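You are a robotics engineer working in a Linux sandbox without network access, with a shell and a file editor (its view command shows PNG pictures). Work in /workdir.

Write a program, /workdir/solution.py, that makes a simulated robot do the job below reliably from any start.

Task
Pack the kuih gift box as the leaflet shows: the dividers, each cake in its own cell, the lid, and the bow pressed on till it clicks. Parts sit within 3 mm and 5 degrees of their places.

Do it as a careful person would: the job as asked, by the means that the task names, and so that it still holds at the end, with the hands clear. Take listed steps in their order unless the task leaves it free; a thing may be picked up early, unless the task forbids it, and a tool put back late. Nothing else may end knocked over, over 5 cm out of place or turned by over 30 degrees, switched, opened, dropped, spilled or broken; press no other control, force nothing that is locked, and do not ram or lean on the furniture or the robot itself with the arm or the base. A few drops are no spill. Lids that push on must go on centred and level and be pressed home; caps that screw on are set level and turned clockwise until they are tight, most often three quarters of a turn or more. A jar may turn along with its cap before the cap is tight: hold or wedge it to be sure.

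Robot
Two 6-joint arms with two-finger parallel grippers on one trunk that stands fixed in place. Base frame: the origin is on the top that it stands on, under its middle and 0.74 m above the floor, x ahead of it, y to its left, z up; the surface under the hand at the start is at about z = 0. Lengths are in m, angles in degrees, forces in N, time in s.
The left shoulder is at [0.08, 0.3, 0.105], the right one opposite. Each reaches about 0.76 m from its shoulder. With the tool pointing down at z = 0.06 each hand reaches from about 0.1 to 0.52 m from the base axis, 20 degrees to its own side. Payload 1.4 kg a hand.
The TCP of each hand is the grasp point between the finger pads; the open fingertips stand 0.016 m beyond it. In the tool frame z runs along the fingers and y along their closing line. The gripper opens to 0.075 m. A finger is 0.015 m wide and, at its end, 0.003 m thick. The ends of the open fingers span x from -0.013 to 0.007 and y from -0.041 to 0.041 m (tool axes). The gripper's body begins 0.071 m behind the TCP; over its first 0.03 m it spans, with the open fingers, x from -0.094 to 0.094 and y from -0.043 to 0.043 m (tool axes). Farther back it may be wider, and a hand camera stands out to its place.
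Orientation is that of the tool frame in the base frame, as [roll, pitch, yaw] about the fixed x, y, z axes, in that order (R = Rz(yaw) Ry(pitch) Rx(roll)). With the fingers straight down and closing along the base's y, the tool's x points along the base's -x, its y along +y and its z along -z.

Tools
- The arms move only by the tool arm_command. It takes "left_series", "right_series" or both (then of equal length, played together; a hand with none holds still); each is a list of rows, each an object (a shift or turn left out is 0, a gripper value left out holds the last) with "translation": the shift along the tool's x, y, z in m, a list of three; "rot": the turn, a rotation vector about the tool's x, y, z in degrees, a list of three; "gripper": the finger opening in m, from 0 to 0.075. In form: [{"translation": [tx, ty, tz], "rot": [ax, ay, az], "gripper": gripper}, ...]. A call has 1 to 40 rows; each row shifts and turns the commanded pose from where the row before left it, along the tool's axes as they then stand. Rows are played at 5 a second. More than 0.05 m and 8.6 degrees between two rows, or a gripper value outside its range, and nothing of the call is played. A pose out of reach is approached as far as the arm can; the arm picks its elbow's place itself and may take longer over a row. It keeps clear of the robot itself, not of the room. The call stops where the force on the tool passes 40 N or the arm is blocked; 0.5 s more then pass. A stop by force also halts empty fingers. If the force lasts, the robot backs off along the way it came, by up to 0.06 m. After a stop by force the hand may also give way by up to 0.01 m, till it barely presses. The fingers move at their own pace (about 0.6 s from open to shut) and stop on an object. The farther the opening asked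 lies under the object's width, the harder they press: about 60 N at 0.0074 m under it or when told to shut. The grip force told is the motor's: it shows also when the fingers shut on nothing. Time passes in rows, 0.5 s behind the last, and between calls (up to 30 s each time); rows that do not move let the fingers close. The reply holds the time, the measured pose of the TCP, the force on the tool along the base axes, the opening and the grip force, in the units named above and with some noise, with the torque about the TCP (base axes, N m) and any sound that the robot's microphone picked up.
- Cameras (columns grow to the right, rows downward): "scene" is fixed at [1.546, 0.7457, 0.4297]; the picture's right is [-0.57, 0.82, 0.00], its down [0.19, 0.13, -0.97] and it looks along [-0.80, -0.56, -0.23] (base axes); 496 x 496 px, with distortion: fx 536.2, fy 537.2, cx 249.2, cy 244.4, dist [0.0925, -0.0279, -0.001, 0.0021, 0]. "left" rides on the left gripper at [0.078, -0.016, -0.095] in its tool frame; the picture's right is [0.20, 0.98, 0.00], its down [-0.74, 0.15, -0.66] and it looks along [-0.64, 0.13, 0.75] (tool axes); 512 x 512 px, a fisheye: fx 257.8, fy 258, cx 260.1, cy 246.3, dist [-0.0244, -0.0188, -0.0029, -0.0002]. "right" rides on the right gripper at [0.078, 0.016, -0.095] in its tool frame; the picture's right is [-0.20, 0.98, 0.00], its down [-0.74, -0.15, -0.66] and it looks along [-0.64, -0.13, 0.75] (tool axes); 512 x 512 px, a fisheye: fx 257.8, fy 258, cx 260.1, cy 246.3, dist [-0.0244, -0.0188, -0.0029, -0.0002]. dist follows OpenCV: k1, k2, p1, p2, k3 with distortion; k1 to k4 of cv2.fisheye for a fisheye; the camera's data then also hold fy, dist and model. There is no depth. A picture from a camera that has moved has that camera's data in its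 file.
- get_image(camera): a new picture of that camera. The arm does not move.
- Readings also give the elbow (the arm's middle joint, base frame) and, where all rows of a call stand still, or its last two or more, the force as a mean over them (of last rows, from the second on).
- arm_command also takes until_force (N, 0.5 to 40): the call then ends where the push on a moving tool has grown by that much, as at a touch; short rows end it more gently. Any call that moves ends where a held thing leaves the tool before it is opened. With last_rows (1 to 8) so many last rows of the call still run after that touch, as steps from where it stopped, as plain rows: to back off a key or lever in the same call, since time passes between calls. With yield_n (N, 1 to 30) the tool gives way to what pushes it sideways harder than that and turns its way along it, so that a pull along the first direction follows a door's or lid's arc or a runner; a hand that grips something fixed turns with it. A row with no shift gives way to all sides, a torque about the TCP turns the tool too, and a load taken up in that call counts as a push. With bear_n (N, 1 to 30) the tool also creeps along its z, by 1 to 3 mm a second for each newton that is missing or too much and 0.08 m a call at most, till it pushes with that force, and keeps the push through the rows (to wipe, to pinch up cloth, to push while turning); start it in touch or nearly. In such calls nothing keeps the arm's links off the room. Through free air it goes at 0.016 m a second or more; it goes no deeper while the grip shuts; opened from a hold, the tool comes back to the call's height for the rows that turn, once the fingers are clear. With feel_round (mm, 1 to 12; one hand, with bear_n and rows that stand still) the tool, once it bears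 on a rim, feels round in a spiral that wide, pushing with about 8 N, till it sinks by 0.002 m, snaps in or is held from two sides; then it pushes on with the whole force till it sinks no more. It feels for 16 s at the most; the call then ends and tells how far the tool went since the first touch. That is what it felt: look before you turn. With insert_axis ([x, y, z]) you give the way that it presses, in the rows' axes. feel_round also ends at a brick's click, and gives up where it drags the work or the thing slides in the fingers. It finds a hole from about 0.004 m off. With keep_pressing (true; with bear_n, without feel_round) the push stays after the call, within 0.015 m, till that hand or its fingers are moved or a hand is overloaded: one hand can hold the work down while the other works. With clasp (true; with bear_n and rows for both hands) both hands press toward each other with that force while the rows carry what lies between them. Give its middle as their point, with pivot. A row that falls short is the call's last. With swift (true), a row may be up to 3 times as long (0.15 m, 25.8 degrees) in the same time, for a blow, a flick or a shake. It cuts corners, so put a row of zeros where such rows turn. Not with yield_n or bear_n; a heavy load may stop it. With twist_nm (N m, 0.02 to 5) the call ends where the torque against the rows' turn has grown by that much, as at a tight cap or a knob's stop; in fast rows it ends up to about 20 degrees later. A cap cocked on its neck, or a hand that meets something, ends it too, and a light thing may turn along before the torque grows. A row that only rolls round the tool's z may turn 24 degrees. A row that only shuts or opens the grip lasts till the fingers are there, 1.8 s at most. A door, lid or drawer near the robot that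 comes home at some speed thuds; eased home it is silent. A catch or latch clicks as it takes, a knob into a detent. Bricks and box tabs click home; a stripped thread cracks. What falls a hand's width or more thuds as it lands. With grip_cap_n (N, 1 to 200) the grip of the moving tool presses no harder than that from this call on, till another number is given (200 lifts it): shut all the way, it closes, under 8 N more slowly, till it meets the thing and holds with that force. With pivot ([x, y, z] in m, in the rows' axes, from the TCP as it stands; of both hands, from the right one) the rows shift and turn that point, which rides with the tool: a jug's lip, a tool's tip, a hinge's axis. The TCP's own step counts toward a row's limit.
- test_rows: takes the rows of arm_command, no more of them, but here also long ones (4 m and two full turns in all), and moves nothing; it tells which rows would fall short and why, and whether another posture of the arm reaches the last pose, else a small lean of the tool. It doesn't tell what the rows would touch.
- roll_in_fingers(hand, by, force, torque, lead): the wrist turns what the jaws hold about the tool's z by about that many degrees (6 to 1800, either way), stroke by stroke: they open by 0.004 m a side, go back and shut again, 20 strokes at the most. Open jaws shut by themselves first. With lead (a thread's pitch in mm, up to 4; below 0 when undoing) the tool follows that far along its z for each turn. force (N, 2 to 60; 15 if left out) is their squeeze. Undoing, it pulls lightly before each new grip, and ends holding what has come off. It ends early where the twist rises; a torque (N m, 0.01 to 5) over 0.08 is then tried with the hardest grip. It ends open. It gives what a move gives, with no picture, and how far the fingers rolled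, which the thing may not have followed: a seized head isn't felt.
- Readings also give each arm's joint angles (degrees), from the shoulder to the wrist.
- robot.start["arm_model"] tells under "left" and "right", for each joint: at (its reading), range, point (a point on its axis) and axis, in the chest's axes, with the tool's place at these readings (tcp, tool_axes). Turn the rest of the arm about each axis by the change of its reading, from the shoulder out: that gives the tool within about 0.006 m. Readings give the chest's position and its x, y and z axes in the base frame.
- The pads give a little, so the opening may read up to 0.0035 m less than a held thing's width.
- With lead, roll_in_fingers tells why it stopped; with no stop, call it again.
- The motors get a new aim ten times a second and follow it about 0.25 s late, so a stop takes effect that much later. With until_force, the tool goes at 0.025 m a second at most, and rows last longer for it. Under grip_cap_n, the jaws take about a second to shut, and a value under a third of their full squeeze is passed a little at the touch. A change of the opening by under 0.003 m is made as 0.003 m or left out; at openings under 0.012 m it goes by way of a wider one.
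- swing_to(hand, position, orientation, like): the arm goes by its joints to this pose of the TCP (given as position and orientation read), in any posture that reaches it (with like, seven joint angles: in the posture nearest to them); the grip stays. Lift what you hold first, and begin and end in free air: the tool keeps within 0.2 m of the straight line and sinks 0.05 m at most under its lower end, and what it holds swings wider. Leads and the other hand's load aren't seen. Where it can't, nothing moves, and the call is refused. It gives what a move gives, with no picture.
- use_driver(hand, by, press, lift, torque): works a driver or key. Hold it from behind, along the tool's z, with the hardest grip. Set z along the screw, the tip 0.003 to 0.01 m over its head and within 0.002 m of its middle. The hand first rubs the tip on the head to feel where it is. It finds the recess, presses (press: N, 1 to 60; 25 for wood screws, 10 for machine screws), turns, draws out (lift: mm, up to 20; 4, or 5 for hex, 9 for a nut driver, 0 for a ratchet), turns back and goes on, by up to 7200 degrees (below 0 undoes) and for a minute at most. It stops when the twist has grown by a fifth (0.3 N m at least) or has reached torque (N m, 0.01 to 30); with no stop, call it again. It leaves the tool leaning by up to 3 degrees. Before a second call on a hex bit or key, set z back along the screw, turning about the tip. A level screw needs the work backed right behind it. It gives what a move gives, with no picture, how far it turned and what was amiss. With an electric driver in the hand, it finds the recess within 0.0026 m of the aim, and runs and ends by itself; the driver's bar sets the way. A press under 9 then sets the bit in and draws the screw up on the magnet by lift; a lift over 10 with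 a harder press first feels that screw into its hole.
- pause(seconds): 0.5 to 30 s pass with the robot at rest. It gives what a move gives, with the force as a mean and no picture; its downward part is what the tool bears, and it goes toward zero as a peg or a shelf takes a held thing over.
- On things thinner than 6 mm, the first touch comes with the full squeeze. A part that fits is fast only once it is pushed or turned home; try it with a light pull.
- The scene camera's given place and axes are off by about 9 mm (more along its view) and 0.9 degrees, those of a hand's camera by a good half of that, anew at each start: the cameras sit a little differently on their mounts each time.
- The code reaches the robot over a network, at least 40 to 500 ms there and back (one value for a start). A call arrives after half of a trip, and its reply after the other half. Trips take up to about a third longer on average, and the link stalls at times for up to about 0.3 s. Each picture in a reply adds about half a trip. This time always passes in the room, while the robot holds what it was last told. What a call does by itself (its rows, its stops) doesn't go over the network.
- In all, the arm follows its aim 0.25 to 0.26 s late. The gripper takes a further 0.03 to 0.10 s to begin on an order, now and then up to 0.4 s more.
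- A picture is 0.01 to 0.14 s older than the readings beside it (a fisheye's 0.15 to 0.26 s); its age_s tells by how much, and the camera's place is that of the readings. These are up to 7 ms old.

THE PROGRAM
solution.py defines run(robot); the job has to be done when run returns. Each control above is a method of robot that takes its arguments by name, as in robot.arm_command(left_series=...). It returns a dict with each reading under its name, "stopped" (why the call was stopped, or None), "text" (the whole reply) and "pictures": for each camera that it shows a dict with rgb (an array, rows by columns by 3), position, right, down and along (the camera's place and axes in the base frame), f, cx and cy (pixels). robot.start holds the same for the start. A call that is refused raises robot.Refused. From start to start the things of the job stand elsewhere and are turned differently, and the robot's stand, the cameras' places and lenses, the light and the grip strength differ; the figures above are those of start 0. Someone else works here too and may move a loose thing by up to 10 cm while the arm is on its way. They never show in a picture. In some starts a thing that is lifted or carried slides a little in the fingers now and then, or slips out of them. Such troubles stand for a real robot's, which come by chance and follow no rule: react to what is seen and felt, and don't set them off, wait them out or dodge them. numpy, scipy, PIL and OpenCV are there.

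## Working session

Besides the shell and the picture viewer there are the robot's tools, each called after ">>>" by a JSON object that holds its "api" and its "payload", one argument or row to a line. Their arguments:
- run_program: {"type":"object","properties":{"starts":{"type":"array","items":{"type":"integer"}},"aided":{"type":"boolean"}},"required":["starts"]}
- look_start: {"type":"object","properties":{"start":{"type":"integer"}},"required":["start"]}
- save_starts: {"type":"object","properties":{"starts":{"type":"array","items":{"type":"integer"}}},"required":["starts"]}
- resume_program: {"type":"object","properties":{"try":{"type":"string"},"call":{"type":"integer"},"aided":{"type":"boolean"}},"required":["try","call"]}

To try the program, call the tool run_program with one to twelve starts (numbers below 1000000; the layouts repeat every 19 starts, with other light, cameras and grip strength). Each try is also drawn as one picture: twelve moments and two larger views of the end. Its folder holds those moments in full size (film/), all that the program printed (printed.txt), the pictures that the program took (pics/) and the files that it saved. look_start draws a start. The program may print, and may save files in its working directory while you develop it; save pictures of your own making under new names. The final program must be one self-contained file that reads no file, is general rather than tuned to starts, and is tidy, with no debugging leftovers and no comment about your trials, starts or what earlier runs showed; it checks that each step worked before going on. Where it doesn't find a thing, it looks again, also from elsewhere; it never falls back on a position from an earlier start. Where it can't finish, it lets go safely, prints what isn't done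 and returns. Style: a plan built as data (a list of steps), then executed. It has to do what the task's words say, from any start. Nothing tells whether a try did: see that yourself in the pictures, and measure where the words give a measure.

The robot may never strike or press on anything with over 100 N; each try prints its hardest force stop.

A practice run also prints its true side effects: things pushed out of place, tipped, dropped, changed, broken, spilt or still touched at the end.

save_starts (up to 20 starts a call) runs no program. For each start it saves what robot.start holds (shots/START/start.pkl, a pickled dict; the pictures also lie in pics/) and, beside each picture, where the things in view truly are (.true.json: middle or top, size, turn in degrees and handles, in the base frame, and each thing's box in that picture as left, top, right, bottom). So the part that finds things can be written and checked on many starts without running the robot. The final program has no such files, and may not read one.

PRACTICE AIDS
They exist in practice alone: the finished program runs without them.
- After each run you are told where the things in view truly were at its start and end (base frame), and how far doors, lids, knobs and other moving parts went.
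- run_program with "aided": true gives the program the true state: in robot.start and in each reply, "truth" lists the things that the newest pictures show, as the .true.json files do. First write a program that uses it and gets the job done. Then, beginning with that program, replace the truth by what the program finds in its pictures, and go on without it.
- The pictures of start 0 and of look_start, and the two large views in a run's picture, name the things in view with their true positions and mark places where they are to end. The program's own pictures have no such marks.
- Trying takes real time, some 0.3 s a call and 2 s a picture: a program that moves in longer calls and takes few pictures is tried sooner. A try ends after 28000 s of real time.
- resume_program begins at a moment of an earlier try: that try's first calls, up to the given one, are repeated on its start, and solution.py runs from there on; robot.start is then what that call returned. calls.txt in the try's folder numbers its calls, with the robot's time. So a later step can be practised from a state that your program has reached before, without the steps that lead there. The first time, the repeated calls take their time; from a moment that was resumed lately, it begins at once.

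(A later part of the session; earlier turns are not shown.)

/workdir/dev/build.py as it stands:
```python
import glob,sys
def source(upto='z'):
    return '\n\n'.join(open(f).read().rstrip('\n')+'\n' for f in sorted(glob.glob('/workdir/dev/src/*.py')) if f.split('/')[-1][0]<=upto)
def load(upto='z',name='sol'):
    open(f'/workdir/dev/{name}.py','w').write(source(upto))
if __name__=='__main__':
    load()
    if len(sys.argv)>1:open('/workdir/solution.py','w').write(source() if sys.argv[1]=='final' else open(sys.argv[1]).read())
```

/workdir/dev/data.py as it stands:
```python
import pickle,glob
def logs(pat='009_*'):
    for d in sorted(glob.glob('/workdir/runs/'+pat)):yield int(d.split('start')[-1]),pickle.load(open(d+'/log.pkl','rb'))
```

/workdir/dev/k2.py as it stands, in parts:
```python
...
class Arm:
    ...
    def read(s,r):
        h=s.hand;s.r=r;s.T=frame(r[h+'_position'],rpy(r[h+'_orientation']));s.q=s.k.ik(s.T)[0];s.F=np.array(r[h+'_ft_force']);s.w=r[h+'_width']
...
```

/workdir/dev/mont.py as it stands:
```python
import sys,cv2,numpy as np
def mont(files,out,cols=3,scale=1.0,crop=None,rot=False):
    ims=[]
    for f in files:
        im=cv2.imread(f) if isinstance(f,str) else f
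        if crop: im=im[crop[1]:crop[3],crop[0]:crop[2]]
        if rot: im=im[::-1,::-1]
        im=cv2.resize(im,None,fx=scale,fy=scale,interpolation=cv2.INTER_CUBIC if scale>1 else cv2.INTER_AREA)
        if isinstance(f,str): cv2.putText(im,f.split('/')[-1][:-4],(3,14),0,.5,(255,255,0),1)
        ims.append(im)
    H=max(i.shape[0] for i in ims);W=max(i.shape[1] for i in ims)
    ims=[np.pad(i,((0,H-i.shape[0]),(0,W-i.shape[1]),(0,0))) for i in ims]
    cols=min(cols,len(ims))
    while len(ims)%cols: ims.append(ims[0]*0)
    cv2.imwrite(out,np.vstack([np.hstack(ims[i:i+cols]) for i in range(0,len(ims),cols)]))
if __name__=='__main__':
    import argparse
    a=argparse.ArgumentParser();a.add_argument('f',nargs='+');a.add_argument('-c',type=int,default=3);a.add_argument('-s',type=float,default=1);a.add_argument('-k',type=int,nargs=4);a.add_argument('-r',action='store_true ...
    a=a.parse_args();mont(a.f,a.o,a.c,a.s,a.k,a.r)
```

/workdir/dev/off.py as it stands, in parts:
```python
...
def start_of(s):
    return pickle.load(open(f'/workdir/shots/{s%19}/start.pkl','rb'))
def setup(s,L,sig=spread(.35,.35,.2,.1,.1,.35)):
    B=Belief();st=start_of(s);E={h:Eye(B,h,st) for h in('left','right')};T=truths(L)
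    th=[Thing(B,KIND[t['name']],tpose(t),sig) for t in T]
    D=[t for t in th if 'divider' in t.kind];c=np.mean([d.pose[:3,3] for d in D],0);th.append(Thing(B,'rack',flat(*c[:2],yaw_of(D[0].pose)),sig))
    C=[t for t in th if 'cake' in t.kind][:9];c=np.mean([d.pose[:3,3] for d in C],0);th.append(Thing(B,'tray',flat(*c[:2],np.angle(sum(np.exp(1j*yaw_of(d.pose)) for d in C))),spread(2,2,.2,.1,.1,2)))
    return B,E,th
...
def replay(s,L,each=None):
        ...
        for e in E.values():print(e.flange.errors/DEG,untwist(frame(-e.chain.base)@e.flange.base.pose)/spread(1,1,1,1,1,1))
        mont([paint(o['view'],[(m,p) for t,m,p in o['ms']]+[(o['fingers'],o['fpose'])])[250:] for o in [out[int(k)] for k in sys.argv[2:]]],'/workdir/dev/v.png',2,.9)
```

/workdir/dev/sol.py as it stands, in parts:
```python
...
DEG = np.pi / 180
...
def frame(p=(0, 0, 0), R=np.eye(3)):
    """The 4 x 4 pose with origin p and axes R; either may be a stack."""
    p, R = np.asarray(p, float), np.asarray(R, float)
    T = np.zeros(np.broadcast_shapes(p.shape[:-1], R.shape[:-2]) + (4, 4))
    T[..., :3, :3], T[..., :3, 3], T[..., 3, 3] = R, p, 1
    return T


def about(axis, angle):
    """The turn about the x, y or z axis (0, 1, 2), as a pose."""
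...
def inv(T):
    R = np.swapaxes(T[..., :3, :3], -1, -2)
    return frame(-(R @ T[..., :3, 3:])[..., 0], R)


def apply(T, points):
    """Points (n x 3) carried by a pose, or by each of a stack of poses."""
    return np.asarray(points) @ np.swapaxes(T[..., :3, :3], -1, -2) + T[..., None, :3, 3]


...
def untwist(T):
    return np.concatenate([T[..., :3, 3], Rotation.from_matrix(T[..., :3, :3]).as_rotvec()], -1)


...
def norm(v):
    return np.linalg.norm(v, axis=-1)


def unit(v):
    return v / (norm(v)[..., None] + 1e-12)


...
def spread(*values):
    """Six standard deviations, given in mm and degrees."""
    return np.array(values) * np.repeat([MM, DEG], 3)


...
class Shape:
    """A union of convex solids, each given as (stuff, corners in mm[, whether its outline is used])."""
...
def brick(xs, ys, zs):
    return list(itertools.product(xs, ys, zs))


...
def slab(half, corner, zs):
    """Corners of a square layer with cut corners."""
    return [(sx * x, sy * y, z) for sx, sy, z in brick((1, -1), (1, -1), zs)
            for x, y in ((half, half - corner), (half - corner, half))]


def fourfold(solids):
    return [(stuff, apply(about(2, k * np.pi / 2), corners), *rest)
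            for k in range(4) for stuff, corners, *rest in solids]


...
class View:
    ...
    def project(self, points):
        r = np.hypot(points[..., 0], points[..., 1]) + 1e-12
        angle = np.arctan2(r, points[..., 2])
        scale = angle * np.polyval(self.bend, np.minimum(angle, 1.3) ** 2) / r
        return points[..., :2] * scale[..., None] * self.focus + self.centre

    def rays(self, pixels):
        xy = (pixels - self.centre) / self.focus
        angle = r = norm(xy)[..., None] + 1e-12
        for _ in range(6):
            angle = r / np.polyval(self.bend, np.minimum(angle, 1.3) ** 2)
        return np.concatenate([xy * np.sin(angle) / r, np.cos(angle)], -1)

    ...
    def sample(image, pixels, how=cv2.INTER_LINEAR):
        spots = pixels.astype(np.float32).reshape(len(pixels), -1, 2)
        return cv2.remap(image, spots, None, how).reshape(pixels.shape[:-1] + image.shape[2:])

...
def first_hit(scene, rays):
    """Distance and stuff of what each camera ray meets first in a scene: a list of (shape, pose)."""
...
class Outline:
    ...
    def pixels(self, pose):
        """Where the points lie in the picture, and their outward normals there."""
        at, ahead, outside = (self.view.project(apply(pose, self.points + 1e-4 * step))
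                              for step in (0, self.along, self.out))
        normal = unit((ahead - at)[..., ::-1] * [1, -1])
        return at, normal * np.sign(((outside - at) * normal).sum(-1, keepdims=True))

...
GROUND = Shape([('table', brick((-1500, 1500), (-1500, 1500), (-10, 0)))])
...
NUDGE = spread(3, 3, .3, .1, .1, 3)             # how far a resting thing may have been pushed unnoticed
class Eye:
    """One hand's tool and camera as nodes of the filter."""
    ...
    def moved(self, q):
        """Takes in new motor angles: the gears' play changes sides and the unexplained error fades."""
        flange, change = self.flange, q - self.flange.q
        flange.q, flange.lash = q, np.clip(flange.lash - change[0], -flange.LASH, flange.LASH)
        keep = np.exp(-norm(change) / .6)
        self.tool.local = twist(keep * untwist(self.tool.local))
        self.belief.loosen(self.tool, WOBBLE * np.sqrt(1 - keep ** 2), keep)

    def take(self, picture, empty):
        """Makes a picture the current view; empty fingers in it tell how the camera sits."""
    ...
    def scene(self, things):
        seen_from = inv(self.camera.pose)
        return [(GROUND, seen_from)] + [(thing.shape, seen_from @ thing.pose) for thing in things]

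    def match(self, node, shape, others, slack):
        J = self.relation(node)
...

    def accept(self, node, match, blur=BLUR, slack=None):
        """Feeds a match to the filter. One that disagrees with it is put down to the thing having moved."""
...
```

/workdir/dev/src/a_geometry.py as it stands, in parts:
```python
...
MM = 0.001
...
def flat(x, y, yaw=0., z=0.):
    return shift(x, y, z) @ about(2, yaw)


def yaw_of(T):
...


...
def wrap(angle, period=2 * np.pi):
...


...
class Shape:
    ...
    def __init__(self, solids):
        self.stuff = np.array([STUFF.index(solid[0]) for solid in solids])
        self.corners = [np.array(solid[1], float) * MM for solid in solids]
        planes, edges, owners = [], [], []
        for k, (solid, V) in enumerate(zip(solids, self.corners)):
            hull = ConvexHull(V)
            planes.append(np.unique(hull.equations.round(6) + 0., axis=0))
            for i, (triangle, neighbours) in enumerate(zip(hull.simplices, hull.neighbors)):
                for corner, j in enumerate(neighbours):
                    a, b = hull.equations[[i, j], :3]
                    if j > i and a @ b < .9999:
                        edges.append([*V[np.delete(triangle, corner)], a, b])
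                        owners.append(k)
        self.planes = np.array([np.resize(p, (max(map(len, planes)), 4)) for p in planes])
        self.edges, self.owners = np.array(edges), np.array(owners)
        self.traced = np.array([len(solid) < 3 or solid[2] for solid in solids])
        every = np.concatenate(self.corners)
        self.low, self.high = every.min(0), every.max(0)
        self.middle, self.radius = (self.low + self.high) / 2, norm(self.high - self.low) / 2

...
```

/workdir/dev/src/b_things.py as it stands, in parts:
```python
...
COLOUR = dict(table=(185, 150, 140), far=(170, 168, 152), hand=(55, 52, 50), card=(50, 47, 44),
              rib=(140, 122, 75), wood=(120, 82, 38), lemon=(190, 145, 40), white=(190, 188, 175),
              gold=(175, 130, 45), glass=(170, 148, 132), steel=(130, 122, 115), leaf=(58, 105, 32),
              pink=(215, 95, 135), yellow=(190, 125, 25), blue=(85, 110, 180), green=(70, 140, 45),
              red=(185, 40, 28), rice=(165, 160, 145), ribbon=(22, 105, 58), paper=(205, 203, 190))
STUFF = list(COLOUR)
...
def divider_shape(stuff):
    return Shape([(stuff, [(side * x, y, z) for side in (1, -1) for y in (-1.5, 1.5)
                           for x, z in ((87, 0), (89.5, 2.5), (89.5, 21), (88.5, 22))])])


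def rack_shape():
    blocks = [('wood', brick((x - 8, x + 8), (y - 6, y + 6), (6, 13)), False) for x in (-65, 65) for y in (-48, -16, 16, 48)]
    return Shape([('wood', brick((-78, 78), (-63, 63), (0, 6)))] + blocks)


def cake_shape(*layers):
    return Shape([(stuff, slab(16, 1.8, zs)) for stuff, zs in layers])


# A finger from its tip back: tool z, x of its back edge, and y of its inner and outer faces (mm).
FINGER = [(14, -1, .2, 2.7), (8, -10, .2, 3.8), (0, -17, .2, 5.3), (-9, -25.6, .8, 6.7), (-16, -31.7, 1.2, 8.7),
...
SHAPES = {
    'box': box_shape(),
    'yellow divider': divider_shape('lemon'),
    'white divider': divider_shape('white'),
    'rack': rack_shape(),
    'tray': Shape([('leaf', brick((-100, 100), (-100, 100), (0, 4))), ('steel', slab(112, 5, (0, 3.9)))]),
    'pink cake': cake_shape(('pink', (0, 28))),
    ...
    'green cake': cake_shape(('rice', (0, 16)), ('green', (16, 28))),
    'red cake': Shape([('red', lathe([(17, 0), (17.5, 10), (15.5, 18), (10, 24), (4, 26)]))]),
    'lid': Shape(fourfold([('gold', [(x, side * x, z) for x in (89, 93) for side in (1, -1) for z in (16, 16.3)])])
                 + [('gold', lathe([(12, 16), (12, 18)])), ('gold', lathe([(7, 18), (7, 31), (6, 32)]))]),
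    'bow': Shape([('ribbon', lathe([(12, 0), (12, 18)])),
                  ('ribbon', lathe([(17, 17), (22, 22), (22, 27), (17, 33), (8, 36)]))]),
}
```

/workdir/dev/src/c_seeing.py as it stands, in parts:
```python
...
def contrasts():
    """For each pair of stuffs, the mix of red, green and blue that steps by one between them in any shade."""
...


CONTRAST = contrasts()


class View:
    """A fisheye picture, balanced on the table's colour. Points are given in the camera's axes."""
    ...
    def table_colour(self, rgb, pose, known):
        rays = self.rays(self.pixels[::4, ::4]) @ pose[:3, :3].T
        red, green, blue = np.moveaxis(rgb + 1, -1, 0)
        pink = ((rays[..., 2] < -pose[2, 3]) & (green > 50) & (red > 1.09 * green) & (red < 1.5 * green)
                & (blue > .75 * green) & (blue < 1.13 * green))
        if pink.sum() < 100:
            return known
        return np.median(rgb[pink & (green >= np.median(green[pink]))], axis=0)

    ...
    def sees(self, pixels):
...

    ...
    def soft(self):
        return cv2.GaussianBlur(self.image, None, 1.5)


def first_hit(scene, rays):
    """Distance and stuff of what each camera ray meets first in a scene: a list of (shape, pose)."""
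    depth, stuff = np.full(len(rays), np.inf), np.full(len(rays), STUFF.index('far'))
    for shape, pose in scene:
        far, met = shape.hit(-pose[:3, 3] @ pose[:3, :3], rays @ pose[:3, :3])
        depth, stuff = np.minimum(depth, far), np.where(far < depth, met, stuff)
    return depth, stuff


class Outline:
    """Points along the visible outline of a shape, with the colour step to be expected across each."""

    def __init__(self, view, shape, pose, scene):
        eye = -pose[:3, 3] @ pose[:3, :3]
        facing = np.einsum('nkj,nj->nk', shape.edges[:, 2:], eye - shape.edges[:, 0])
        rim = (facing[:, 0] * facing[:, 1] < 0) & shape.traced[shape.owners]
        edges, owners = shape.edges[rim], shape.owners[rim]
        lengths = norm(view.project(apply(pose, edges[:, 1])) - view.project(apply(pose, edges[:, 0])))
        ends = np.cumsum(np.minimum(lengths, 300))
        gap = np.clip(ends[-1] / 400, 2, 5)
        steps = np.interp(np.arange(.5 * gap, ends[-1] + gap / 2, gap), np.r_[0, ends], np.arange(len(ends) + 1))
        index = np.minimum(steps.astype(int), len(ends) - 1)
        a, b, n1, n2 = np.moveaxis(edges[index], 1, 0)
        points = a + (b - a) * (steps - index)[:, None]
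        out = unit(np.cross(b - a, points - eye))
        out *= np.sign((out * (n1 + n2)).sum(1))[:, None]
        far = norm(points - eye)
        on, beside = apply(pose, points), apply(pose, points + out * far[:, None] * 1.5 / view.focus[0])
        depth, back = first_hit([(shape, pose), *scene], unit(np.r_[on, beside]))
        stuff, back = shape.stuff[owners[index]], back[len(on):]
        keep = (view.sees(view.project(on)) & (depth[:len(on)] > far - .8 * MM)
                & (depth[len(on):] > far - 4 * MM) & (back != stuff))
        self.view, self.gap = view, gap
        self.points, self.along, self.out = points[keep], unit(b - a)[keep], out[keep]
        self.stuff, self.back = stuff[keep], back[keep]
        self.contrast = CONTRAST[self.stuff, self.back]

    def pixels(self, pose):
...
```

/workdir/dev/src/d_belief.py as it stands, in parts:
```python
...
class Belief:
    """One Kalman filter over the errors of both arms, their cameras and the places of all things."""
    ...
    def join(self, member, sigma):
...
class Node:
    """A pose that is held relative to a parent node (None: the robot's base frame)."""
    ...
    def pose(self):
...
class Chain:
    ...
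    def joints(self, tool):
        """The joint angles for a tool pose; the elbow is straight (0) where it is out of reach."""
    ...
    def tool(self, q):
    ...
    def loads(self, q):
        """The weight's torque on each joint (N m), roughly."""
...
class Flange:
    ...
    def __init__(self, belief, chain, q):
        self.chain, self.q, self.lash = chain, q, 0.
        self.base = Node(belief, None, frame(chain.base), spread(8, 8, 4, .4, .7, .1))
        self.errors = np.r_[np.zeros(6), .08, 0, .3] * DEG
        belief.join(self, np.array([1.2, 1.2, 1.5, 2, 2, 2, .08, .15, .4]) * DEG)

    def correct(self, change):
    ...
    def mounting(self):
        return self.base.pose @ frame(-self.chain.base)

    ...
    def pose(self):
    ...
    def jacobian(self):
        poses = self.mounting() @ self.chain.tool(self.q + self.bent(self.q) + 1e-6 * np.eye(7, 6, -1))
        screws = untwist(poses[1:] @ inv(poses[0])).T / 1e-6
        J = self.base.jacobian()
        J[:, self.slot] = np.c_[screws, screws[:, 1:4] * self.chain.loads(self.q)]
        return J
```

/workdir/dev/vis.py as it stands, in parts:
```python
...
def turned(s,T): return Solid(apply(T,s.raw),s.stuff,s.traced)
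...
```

```bash
cd /workdir; python3 - <<'EOF'
import re
f='dev/src/b_things.py';s=open(f).read()
s=s.replace("((87, 0), (89.5, 2.5), (89.5, 21), (88.5, 22))","((87, 0), (89.5, 2.3), (89.5, 20.5), (88, 22))")
s=s.replace("(y - 6, y + 6), (6, 13))","(y - 5, y + 5), (6, 13.5))").replace("(-78, 78), (-63, 63)","(-76.4, 76.4), (-62.8, 62.8)")
s=s.replace("slab(16, 1.8, zs)","slab(16, 2.1, zs)")
s=s.replace("""Shape([('leaf', brick((-100, 100), (-100, 100), (0, 4))), ('steel', slab(112, 5, (0, 3.9)))])""","""Shape([('leaf', brick((-102, 102), (-102, 102), (0, 4)))] + fourfold(
        [('steel', [(x, side * (x - 2), z) for side in (1, -1) for x, z in ((102, 0), (102, 4), (109, 11), (112, 10))])]))""")
s=s.replace("[(17, 0), (17.5, 10), (15.5, 18), (10, 24), (4, 26)]","[(15.9, 0), (17.5, 8), (16.7, 15), (13.4, 21), (5, 26)]")
s=s.replace("for x in (89, 93)","for x in (88.8, 92.9)").replace("[(12, 16), (12, 18)]","[(14.2, 16), (14.2, 17.6)]").replace("[(7, 18), (7, 31), (6, 32)]","[(7.8, 17.6), (7.8, 31.3), (6.8, 32.3)]")
s=s.replace("[(12, 0), (12, 18)]","[(12.3, 0), (12.3, 17.2)]").replace("[(17, 17), (22, 22), (22, 27), (17, 33), (8, 36)]","[(18, 17.2), (22.7, 22), (22.6, 27), (17, 32), (8, 36.8)]")
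open(f,'w').write(s)
f='dev/src/d_belief.py';s=open(f).read()
s=s.replace('''        self.base = Node(belief, None, frame(chain.base), spread(8, 8, 4, .4, .7, .1))
        self.errors = np.r_[np.zeros(6), .08, 0, .3] * DEG
        belief.join(self, np.array([1.2, 1.2, 1.5, 2, 2, 2, .08, .15, .4]) * DEG)
''','''        self.base = Node(belief, None, frame(chain.base) @ about(1, -.7 * DEG), spread(3.5, 3, 3, .25, .3, .1))
        self.errors = np.array([0, .2, -.2, 0, 0, 0, .05, .06, .3]) * DEG
        belief.join(self, np.array([.6, .5, .5, 2.8, 1.7, 1.9, .04, .05, .15]) * DEG)
        # The arm is set up so that joint offsets leave the TCP in place when it points down at mid reach.
        middle = chain.joints(frame(chain.base + [.33, 0, .1]) @ about(1, np.pi))
        self.pinned = (chain.tool(middle + 1e-6 * np.eye(6)) - chain.tool(middle))[:, :3, 3].T / 1e-6
''')
s=s.replace("return self.base.pose @ frame(-self.chain.base)","return self.base.pose @ frame(-self.chain.base - self.pinned @ self.errors[:6])")
s=s.replace("np.c_[screws, screws[:, 1:4] * self.chain.loads(self.q)]","np.c_[screws - np.eye(6, 3) @ self.pinned, screws[:, 1:4] * self.chain.loads(self.q)]")
open(f,'w').write(s)
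EOF
python3 dev/build.py; cat > dev/col1.py <<'EOF'
from off import *
C={k:[] for k in STUFF};PX={k:[] for k in STUFF};rng=np.random.default_rng(0)
for s,L in logs():
    B,E,th,out=replay(s,L);sur=[m.surprise for o in out for t,m,p in o['ms'] if m.ok]
    print(s,len(sur),'%.1f %.1f'%(np.mean(np.minimum(sur,30)),np.max(sur)),*[np.r_[e.flange.errors/DEG,(untwist(frame(-e.chain.base)@e.flange.base.pose)/spread(1,1,1,1,1,1))[:5],e.balance].round(2).tolist() for e in E.values()],sep=' ')
    for o in out:
        v=o['view'];px=v.pixels[::2,::2];rays=v.rays(px).reshape(-1,3);scene=[(GROUND,o['ms'][0][1].scene[0][1])]+[(t.shape,p) for t,m,p in o['ms']]
        d,st=first_hit(scene,rays);st=st.reshape(256,256);d=d.reshape(256,256)
        for k,n in enumerate(STUFF):
            M=cv2.erode(((st==k)&(v.clear[::2,::2]>0)&(d<(.35 if n=='table' else .7))).astype(np.uint8),np.ones((2,2)))>0
            if M.sum()>8:c=v.image[::2,::2][M];C[n].append(np.median(c,0));PX[n].append(c[rng.integers(0,len(c),30)])
for n,c in C.items():
    if c:
        c=np.array(c);ch=c/c.mean(1,keepdims=True);print('%7s'%n,len(c),np.median(c,0).round(),'lum',np.percentile(c.mean(1),[5,95]).round(),'chroma sd',ch.std(0))
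pickle.dump({k:np.concatenate(v) for k,v in PX.items() if v},open('/workdir/dev/px.pkl','wb'))
im=np.full((900,900,3),255,np.uint8)
for n,c in PX.items():
    if not c:continue
    c=np.concatenate(c)+8;c=c[rng.integers(0,len(c),900)];u=np.log(c[:,0]/c[:,1]);w=np.log(c[:,2]/c[:,1])
    for a,b in zip(u,w):cv2.circle(im,(int(400+a*240),int(300-b*280)),1,(0,0,0) if n=='card' else tuple(int(x) for x in COLOUR[n][::-1]),-1)
    cv2.putText(im,n,(int(400+np.median(u)*240),int(300-np.median(w)*280)),0,.45,(255,0,0),1)
cv2.imwrite('/workdir/dev/v.png',im)
EOF
time python3 dev/col1.py
```

```text
20 140 0.8 8.6 [0.51, 0.32, 0.05, -0.18, 2.34, -1.56, 0.0, 0.05, 0.22, 2.52, -0.63, -2.5, 0.18, -0.52, 154.0, 127.0, 112.0] [0.12, 0.11, -0.25, 0.08, 0.85, -0.8, 0.06, 0.05, 0.36, 2.49, -0.59, -1.41, 0.08, -0.66, 148.0, 128.0, 120.0]
21 123 1.2 12.2 [0.44, 0.32, -0.37, -1.27, 1.58, 3.57, 0.06, 0.04, 0.25, 1.94, 0.89, 0.01, 0.15, -0.82, 163.0, 133.0, 123.0] [-0.1, 0.51, -0.44, 0.57, -0.87, -0.45, 0.02, 0.06, 0.38, 2.89, -0.73, -2.73, 0.05, -0.78, 193.0, 160.0, 148.0]
25 136 0.8 8.7 [-0.03, -0.05, -0.59, 1.19, 0.13, -3.03, 0.06, 0.03, 0.35, 2.5, -1.0, -1.26, 0.05, -0.72, 133.0, 119.0, 121.0] [0.21, -0.02, -0.22, 1.53, 0.42, -2.63, 0.06, 0.05, 0.23, 3.57, -1.35, -2.2, -0.13, -0.94, 145.0, 124.0, 122.0]
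26 134 0.7 10.2 [-0.19, 0.6, -0.48, -3.72, -0.77, -1.2, 0.04, 0.05, 0.3, 2.47, -0.93, -2.37, -0.04, -0.83, 180.0, 149.0, 130.0] [-0.4, 0.12, -0.22, 2.14, -2.22, -1.51, 0.08, 0.07, 0.36, 4.46, 0.96, -3.05, -0.17, -0.96, 182.0, 157.0, 146.0]
28 138 1.1 39.3 [-0.57, 0.15, -0.02, -3.83, -1.31, 0.87, 0.03, 0.06, 0.14, 2.68, 1.01, -2.38, -0.11, -0.67, 170.0, 136.0, 117.0] [-0.26, 0.32, -0.24, 4.84, -0.45, -0.86, 0.03, 0.07, 0.28, 2.52, -1.66, -2.13, -0.36, -0.75, 119.0, 96.0, 82.0]
30 131 0.6 7.2 [-0.45, 0.2, -0.51, 1.61, -0.97, 0.99, 0.05, 0.04, 0.24, 2.79, 1.0, -1.67, 0.12, -0.79, 118.0, 96.0, 92.0] [0.27, 0.09, -0.45, -1.96, 0.65, -0.63, 0.05, 0.06, 0.3, 3.79, -0.99, -0.85, -0.1, -0.77, 142.0, 119.0, 116.0]
34 123 0.8 10.0 [-0.32, -0.26, -0.39, -1.33, -1.44, 0.96, 0.03, 0.04, 0.25, 1.14, -0.23, 0.44, -0.1, -0.11, 188.0, 151.0, 133.0] [-0.25, 0.38, -0.21, -0.66, -1.13, 1.47, 0.02, 0.07, 0.26, 3.95, -0.87, -2.08, -0.25, -0.86, 187.0, 155.0, 133.0]
35 136 1.3 17.3 [0.31, 0.61, -0.66, -3.17, 0.44, -0.58, 0.05, 0.05, 0.35, 2.73, 1.4, -1.43, 0.23, -0.83, 158.0, 133.0, 114.0] [0.18, 0.09, -0.55, 1.42, 0.9, -1.44, 0.06, 0.05, 0.36, 2.82, 0.14, -0.97, 0.04, -0.76, 165.0, 136.0, 119.0]
36 134 0.8 13.0 [-0.38, 0.16, -0.01, -3.78, -1.07, -0.52, -0.1, 0.04, 0.05, 2.97, 1.17, -5.29, 0.07, -0.65, 201.0, 162.0, 141.0] [-0.85, 0.18, -0.68, -3.52, -2.0, -0.64, 0.03, 0.05, 0.28, 3.06, -0.46, -1.27, -0.19, -0.53, 152.0, 121.0, 103.0]
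  table 171 [171. 138. 128.] lum [121. 160.] chroma sd [0.02 0.01 0.01]
   card 170 [42. 35. 30.] lum [22. 71.] chroma sd [0.06 0.02 0.05]
    rib 86 [70. 58. 38.] lum [24. 94.] chroma sd [0.06 0.02 0.08]
   wood 123 [90. 63. 35.] lum [ 41. 100.] chroma sd [0.07 0.02 0.07]
  lemon 108 [111.  78.  32.] lum [ 45. 126.] chroma sd [0.09 0.03 0.1 ]
  white 129 [128. 109.  95.] lum [ 75. 166.] chroma sd [0.06 0.01 0.05]
   gold 99 [143. 102.  32.] lum [ 65. 124.] chroma sd [0.12 0.04 0.15]
  steel 116 [98. 95. 81.] lum [ 72. 149.] chroma sd [0.03 0.03 0.04]
   leaf 107 [60. 97. 38.] lum [49. 97.] chroma sd [0.05 0.11 0.09]
   pink 97 [205. 107. 133.] lum [ 88. 182.] chroma sd [0.09 0.1  0.03]
 yellow 90 [147. 109.  34.] lum [ 64. 124.] chroma sd [0.09 0.06 0.09]
   blue 76 [ 75.  93. 146.] lum [ 66. 129.] chroma sd [0.06 0.02 0.07]
  green 107 [ 74. 133.  49.] lum [ 55. 122.] chroma sd [0.04 0.13 0.1 ]
    red 59 [152.  42.  28.] lum [56. 92.] chroma sd [0.11 0.07 0.05]
   rice 102 [95. 95. 75.] lum [ 52. 125.] chroma sd [0.04 0.03 0.05]
 ribbon 127 [ 41. 101.  55.] lum [44. 81.] chroma sd [0.07 0.06 0.03]
real	1m31.964s
user	1m59.632s
sys	0m3.401s
```

View /workdir/dev/v.png

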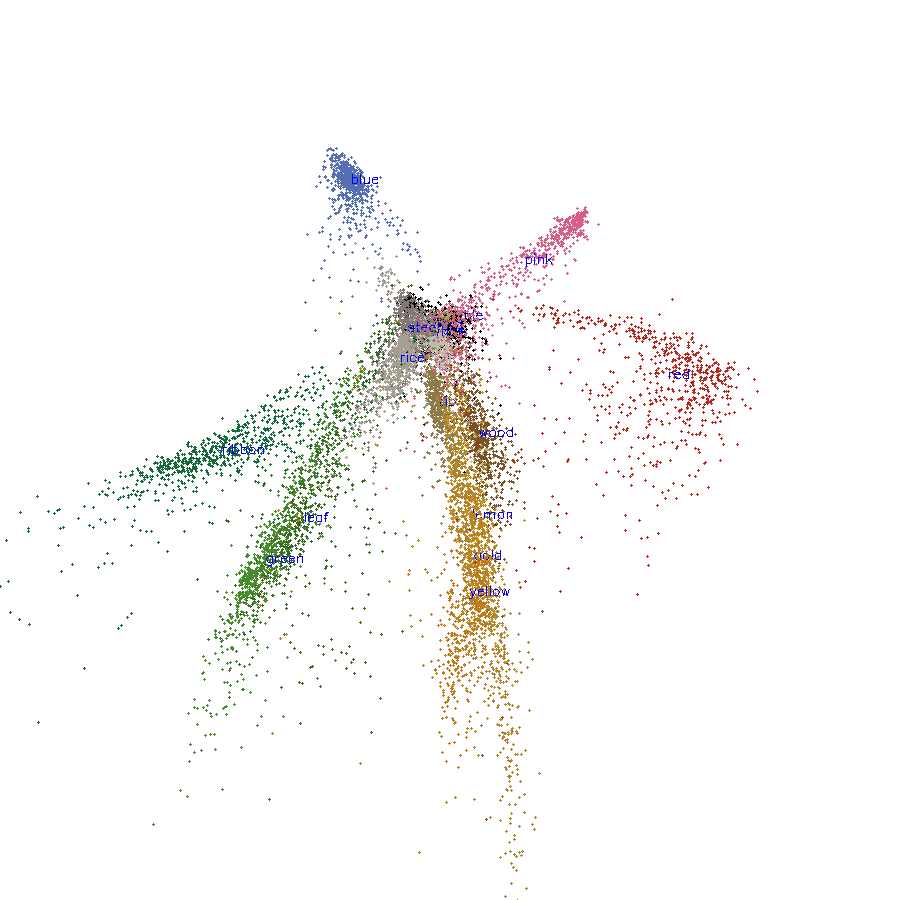

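```bash
cd /workdir; python3 - <<'EOF'
f='dev/src/d_belief.py';s=open(f).read()
s=s.replace("frame(chain.base) @ about(1, -.7 * DEG), spread(3.5, 3, 3, .25, .3, .1))","frame(chain.base + [.0028, 0, -.0018]) @ about(1, -.75 * DEG),\n                         spread(2, 2, 2, .2, .2, .1))")
s=s.replace("np.array([0, .2, -.2, 0, 0, 0, .05, .06, .3])","np.array([0, .2, -.3, 0, 0, 0, .05, .055, .3])").replace("[.6, .5, .5, 2.8, 1.7, 1.9, .04, .05, .15]","[.5, .4, .4, 2.8, 1.5, 1.8, .03, .03, .1]")
open(f,'w').write(s)
EOF
python3 dev/build.py; cat > dev/leaf1.py <<'EOF'
from off import *
for s,L in logs():
    if s not in(26,21):continue
    B,E,th,out=replay(s,L)
    for o in out:o['cam']=inv(o['ms'][0][1].scene[0][1])
    pickle.dump([dict(view=o['view'],cam=o['cam']) for o in out[:10]],open(f'/workdir/dev/o{s}.pkl','wb'))
    if s==26:
        o=out[2];v,cam=o['view'],o['cam']
        ray=lambda X,Y:cam[:3,:3]@v.rays(511-np.array([X/1.8,(Y/.9+250)/2]))
        g=lambda d:cam[:3,3]-d*cam[2,3]/d[2]
        a,b=g(ray(103,316)),g(ray(421,321));u=unit(b-a);d=ray(121,96);c=cam[:3,3]+d*((a-cam[:3,3])@u)/(d@u)
        print(a,b,norm(a-b),'top',c,norm(c-a),norm((c-a)[:2]),'wall',np.cross(u,g(ray(480,238))-a)[2],np.cross(u,g(ray(60,238))-a)[2])
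        n=unit(c-a);x=np.arange(-.03,.45,.0005);y=np.arange(.33,-.03,-.0005);P=a+x[None,:,None]*u+y[:,None,None]*n
        ims=[]
        for k in(2,9):
            v=out[k]['view'];im=v.sample(v.image,v.project(apply(inv(out[k]['cam']),P)),cv2.INTER_CUBIC)[...,::-1].clip(0,255).astype(np.uint8).copy()
            for gx in np.arange(0,.45,.05):
                for gy in np.arange(0,.33,.05):cv2.circle(im,(int((gx+.03)/.0005),int((.33-gy)/.0005)),3,(0,0,255),-1)
            ims.append(im)
    else:
        x=np.arange(-.1,1,.0012);y=np.arange(.8,-.8,-.0012);P=np.stack(np.broadcast_arrays(x[:,None][::-1],y[None],0),-1);I=[]
        for k in(4,1):
            v=out[k]['view'];I.append(v.sample(v.image,v.project(apply(inv(out[k]['cam']),P)))[...,::-1].clip(0,255).astype(np.uint8))
            for gx in np.arange(0,1,.1):
                for gy in np.arange(-.8,.8,.1):cv2.circle(I[-1],(int((.8-gy)/.0012),int((1-gx)/.0012)),3,(0,0,255),-1)
        I=[i[200:,:960] for i in I]
mont(ims+I,'/workdir/dev/v.png',2,.9)
EOF
python3 dev/leaf1.py
```

```text
[0.68 0.09 0.  ] [ 0.39 -0.22  0.  ] 0.4290777954787687 top [ 0.79 -0.01  0.27] 0.3032442791921309 0.1469326447159626 wall 0.2502924660928799 0.2670834737368656
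```

View /workdir/dev/v.png

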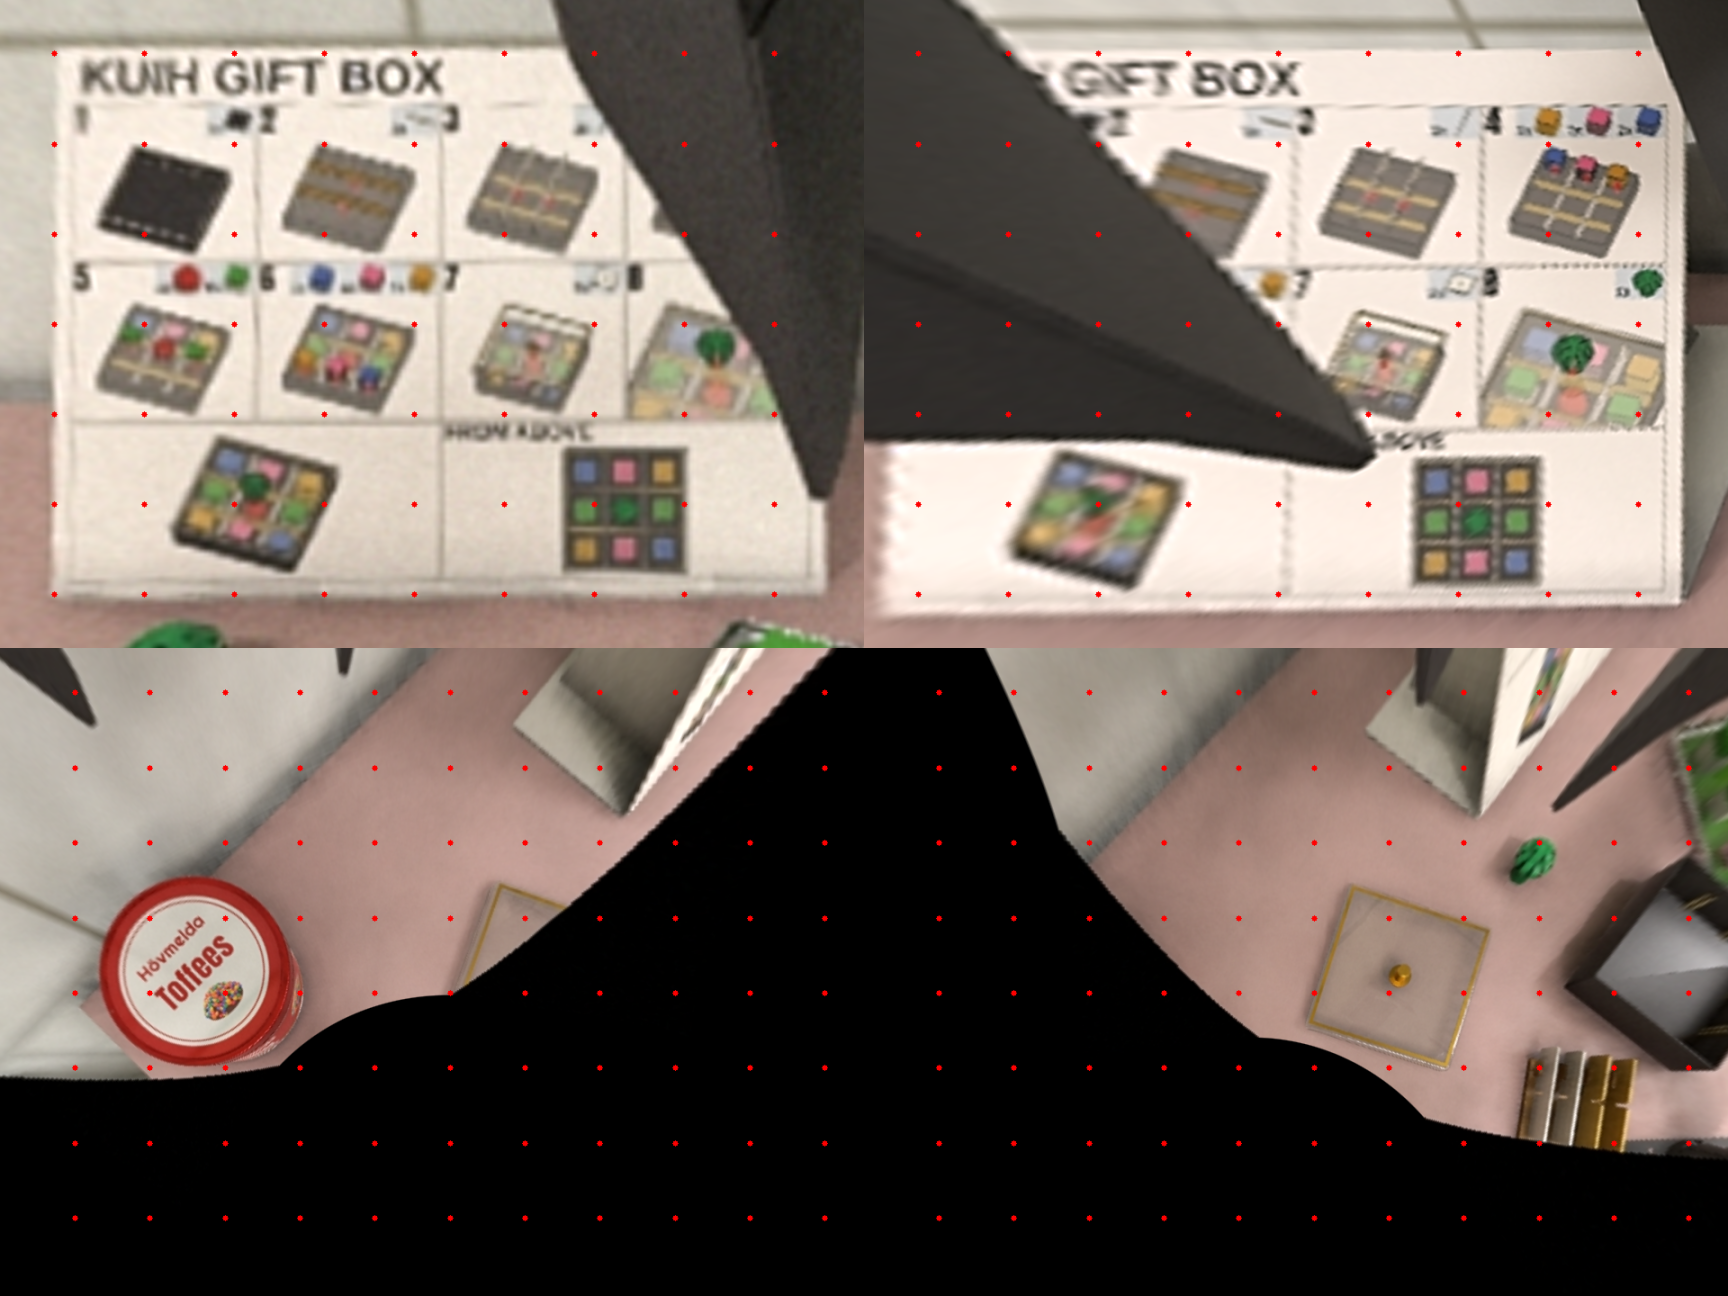

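```bash
cd /workdir; python3 - <<'EOF'
f='dev/src/b_things.py';s=open(f).read()
s=s.replace('''# A finger from its tip back''','''def on_leaflet(u, v, out=0.):
    """A point of the leaflet's board (mm from its lower left corner) in the leaflet's axes."""
    return -v * .485 + out, u - 214, v * .875


def leaflet_shape():
    step = [(46, 249), (98, 237), (77, 191), (24, 207)]
    prints = [[(u + 102.5 * (k % 4), v - 88 * (k // 4)) for u, v in step] for k in range(7)]
    prints += [[(90, 87), (158, 72), (133, 12), (66, 32)], list(itertools.product((283, 352), (12, 81)))]
    return Shape([('paper', [on_leaflet(u, v, out) for u, v, out in brick((0, 428), (0, 303), (0, -2))])]
                 + [('print', [on_leaflet(u, v, out) for u, v in corners for out in (0, .3)]) for corners in prints])


# A finger from its tip back''')
s=s.replace("""(8, 36.8)]))]),
}""","""(8, 36.8)]))]),
    'leaflet': leaflet_shape(),
}
SLOTS = [('yellow divider', -48), ('yellow divider', -16), ('white divider', 16), ('white divider', 48)]
SHAPES['full rack'] = Shape(SHAPES['rack'].solids + [(stuff, np.add(corners, (0, y, 6))) for kind, y in SLOTS
                                                     for stuff, corners in SHAPES[kind].solids])


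def square(half, z, n=6, wide=None):
    """Points round a square or oblong (mm)."""
    t = np.linspace(-1, 1, n, endpoint=False)
    xy = np.concatenate([np.c_[t, -1 + 0 * t], np.c_[1 + 0 * t, t], np.c_[-t, 1 + 0 * t], np.c_[-1 + 0 * t, -t]])
    return [(x * half, y * (wide or half), z) for x, y in xy]


def cake_look(tint, *more):
    return 0, [(tint, 1, square(7, 26, 1)), (tint, -.6, [(0, -30, 20), (0, 30, 20), (-25, 0, 38)]), *more]


def divider_look(tint):
    line = np.linspace(-84, 84, 12)
    return 180, [(tint, 1, [(0, 0, 12)]), (tint, 2, [(x, 0, 14) for x in line]),
                 (tint, -1, [(x, y, 14) for x in line for y in (-32, 32)] + [(-105, 0, 14), (105, 0, 14)])]


# How to spot a thing: after how many degrees it looks the same (0: turn its x to the camera), and rows of
# (tint, weight, points in mm). The first row must hold however the thing is turned.
LOOKS = {
    'box': (90, [('dark', 1, square(70, 20, 3)), ('dark', 2, square(89, 25)),
                 ('table', 1, square(112, 40)), ('table', 1, square(108, 0))]),
    'tray': (90, [('green', 1, square(45, 4)), ('green', 2, square(94, 4)), ('table', 2, square(128, 10))]),
    'full rack': (360, [('yellow', 1, square(30, 10, 2)), ('yellow', 2, square(68, 8, 6, 55)),
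                        ('table', 1.5, square(100, 10, 6, 85)), ('yellow', 1, brick(range(-80, 81, 20), (-48, -16), [24])),
                        ('yellow', -1, brick(range(-80, 81, 20), (16, 48), [26]))]),
    'lid': (90, [('yellow', 1, [(0, 0, 20), (0, 0, 27)]), ('yellow', -1, square(32, 25, 2)),
                 ('table', .5, square(115, 0)), ('gilt', 3, square(91, 16, 10))]),
    'leaflet': (360, [('pale', 1, [(0, 0, 12), (0, 0, 25)]), ('table', 2, [(25, y, 0) for y in range(-200, 201, 50)]),
                      ('paper', 2, [on_leaflet(u, v) for u in (15, 214, 413) for v in range(15, 300, 45)]),
                      ('table', 1, [(-10, -240, 0), (-10, 240, 0)]),
                      ('paper', -2, [on_leaflet(u, v) for u, v in ((61, 221), (163, 221), (266, 221), (368, 221), (61, 133),
                                                                    (163, 133), (112, 50), (317, 46))])]),
    'bow': (0, [('ribbon', 1, square(8, 26, 1)), ('ribbon', .5, [(0, 0, 8)]), ('ribbon', -1, square(36, 26, 2))]),
    'green cake': (0, [('green', 1, square(7, 28, 1)), ('pale', 1, brick([16], (-8, 8), (5, 11))),
                       ('pale', -.5, [(0, -30, 10), (0, 30, 10), (34, 0, 0)]), ('bright', 1, square(7, 28, 1)),
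                       ('bright', -1, [(0, -28, 28), (0, 28, 28), (-28, 0, 28)])]),
    **{tint + ' cake': cake_look(tint) for tint in ('pink', 'yellow', 'blue', 'red')},
    'yellow divider': divider_look('yellow'),
    'white divider': divider_look('pale'),
}""")
s=s.replace("paper=(205, 203, 190))","paper=(205, 203, 190),\n              print=(95, 92, 82))")
s=s.replace("leaf=(58, 105, 32)","leaf=(58, 98, 35)").replace("pink=(215, 95, 135), yellow=(190, 125, 25), blue=(85, 110, 180), green=(70, 140, 45)","pink=(205, 100, 135), yellow=(160, 115, 30), blue=(78, 98, 158), green=(74, 135, 48)")
s=s.replace("red=(185, 40, 28), rice=(165, 160, 145), ribbon=(22, 105, 58)","red=(160, 40, 28), rice=(125, 122, 102), ribbon=(32, 100, 55)").replace("lemon=(190, 145, 40), white=(190, 188, 175)","lemon=(165, 122, 38), white=(175, 168, 152)").replace("wood=(120, 82, 38)","wood=(100, 70, 36)")
open(f,'w').write(s)
f='dev/src/a_geometry.py';s=open(f).read()
s=s.replace("        self.stuff = np.array([STUFF","        self.solids = solids\n        self.stuff = np.array([STUFF")
open(f,'w').write(s)
f='dev/src/c_seeing.py';s=open(f).read()
s=s.replace("""(green > 50) & (red > 1.09 * green) & (red < 1.5 * green)
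                & (blue > .75 * green) & (blue < 1.13 * green))""","""(green > 50) & (red > 1.06 * green) & (red < 1.5 * green)
                & (red * blue > 1.02 * green ** 2) & (blue < 1.15 * green))""")
s=s.replace('''        return cv2.GaussianBlur(self.image, None, 1.5)
''','''        return cv2.GaussianBlur(self.image, None, 1.5)

    @functools.cached_property
    def tints(self):
        """For each name of a tint, how much each pixel has of it."""
        image = cv2.GaussianBlur(self.image, None, .7)
        red, green, blue = np.moveaxis(np.log(image + 8), -1, 0)
        warm, cool, light = red - green - .08, blue - green + .06, image.mean(-1)
        strength, hue = np.hypot(warm, cool), np.degrees(np.arctan2(cool, warm))
        tints = {name: (hue > low) & (hue < high) & (strength > least) for name, (low, high, least) in HUES.items()}
        tints['table'] = (warm > .065) & (warm < .32) & (abs(cool + .03) < .14) & (light > 60)
        tints['dark'] = (light < 70) & (strength < .35)
        tints['pale'] = (warm < .07) & (strength < .38) & (light > 55)
        tints['paper'] = tints['pale'] & (light > .92 * cv2.blur(light, (41, 41)))
        tints['bright'] = light / 100
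        tints['gilt'] = cv2.dilate(np.clip((cv2.medianBlur(np.float32(cool), 5) - cool) * 8, 0, 1)
                                   + tints['yellow'] * np.float32(.5), np.ones((3, 3))).clip(0, 1)
        return {name: np.float32(tint) * self.lit for name, tint in tints.items()}

    def spot(self, look, camera, unexplained, places, count):
        """The likeliest poses, among these places on the table, for a thing with this look."""
        period, rows = look
        seen_from = inv(camera)

        def rate(poses, rows):
            total = 0
            for tint, weight, points in rows:
                pixels = self.project(apply(seen_from @ poses, np.array(points) * MM))
                usable = self.sample(self.clear if weight < 0 or tint == 'table' else unexplained, pixels,
                                     cv2.INTER_NEAREST)
                found = self.sample(self.tints[tint], pixels) * usable
                total = total + weight * found.sum(-1) / np.maximum(usable.sum(-1), .7 * len(points))
            return total

        towards = camera[:2, 3] - places
        poses = flat(*places.T, np.arctan2(towards[:, 1], towards[:, 0]))
        poses = poses[rate(poses, rows[:1]) > .45]
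        if not len(poses):
            return []
        poses = poses[::len(poses) // 2500 + 1]
        if period:
            poses = (frame(poses[:, None, :3, 3]) @ about(2, np.arange(0, period, 6 + period // 90) * DEG)).reshape(-1, 4, 4)
        scores = np.concatenate([rate(part, rows) for part in np.array_split(poses, len(poses) // 8000 + 1)])
        scores /= sum(max(weight, 0) for _, weight, _ in rows)
        best = []
        while len(best) < count and scores.max() > .3:
            best.append((poses[scores.argmax()], scores.max()))
            scores[norm(poses[:, :2, 3] - best[-1][0][:2, 3]) < .025] = 0
        return best
''')
s=s.replace('''CONTRAST = contrasts()
''','''CONTRAST = contrasts()
HUES = dict(blue=(90, 165, .25), pink=(10, 65, .33), red=(-40, 10, .5), yellow=(-102, -45, .27),
            green=(-142, -102, .3), ribbon=(-178, -138, .3))
''')
open(f,'w').write(s)
EOF
python3 dev/build.py; cat > dev/det1.py <<'EOF'
from off import *
places=np.array(list(itertools.product(np.arange(-.05,1.0,.006),np.arange(-.7,.7,.006))))
R={}
for s,L in logs():
    B,E,th=setup(s,L);E0={h:Eye(Belief(),h,start_of(s)) for h in E}
    for i,x in enumerate(L):
        if x['tag']!='survey' and i%2:continue
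        e=E[x['hand']];e.moved(e.chain.joints(x['T']));e.opening=x['w'];e.take(x['pic'],True);vis={}
        for t in sorted(th,key=lambda t:(t.kind!='box',-t.shape.radius/norm(t.pose[:3,3]-e.camera.pose[:3,3]))):
            m=e.match(t,t.shape,[u for u in th if u is not t],NUDGE/3)
            if m.share>.55 and m.length>60 and t.kind not in('tray','rack'):e.accept(t,m,slack=NUDGE)
            vis[t]=e.view.sees(e.view.project(apply(inv(e.camera.pose)@t.pose,np.concatenate(t.shape.corners)))).mean()>.85
        for k,look in LOOKS.items():
            if 'divider' in k:continue
            t0=time.time();T=[t for t in th if t.kind==k.replace('full ','')];c=e.view.spot(look,e.camera.pose,e.view.clear,places,6);dt=time.time()-t0
            r=R.setdefault(k,dict(rank=[],err=[],sc=[],false=[],dt=[],yaw=[]));r['dt'].append(dt)
            if k=='leaflet':
                if c:print(s,i,'%.2f'%c[0][1],c[0][0][:2,3],'%.0f'%(yaw_of(c[0][0])/DEG),end=' | ')
                continue
            for t in T:
                if vis[t]:
                    d=[norm((p[:2,3]-t.pose[:2,3])) for p,_ in c];j=np.argmin(d) if d else 9
                    ok=d and d[j]<.022;r['rank'].append(j if ok else 9)
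                    if ok:r['err'].append(d[j]);r['sc'].append(c[j][1]);r['yaw'].append(abs(wrap(yaw_of(c[j][0])-yaw_of(t.pose),(look[0] or 1)*DEG))/DEG)
            r['false']+=[sc for p,sc in c if min(norm(p[:2,3]-t.pose[:2,3]) for t in T)>.06]
    print()
for k,r in R.items():
    if k!='leaflet':print('%12s'%k,np.bincount(r['rank'],minlength=10),'err',np.percentile(r['err'],[50,95])*1e3,'yaw',np.percentile(r['yaw'],[50,95]),'score',np.percentile(r['sc'],[5,50]),'false',len(r['false']),np.percentile(r['false']+[0],[50,95]),'dt %.2f'%np.mean(r['dt']))
print(np.mean(R['leaflet']['dt']))
EOF
time python3 dev/det1.py
```

```text
  File "<stdin>", line 17
    }""","""(8, 36.8)]))]),
         ^^^^^^^^^^^^^^^^^^
SyntaxError: invalid syntax. Perhaps you forgot a comma?
Traceback (most recent call last):
  File "/workdir/dev/det1.py", line 13, in <module>
    for k,look in LOOKS.items():
                  ^^^^^
NameError: name 'LOOKS' is not defined

real	0m0.629s
user	0m0.738s
sys	0m0.065s
```

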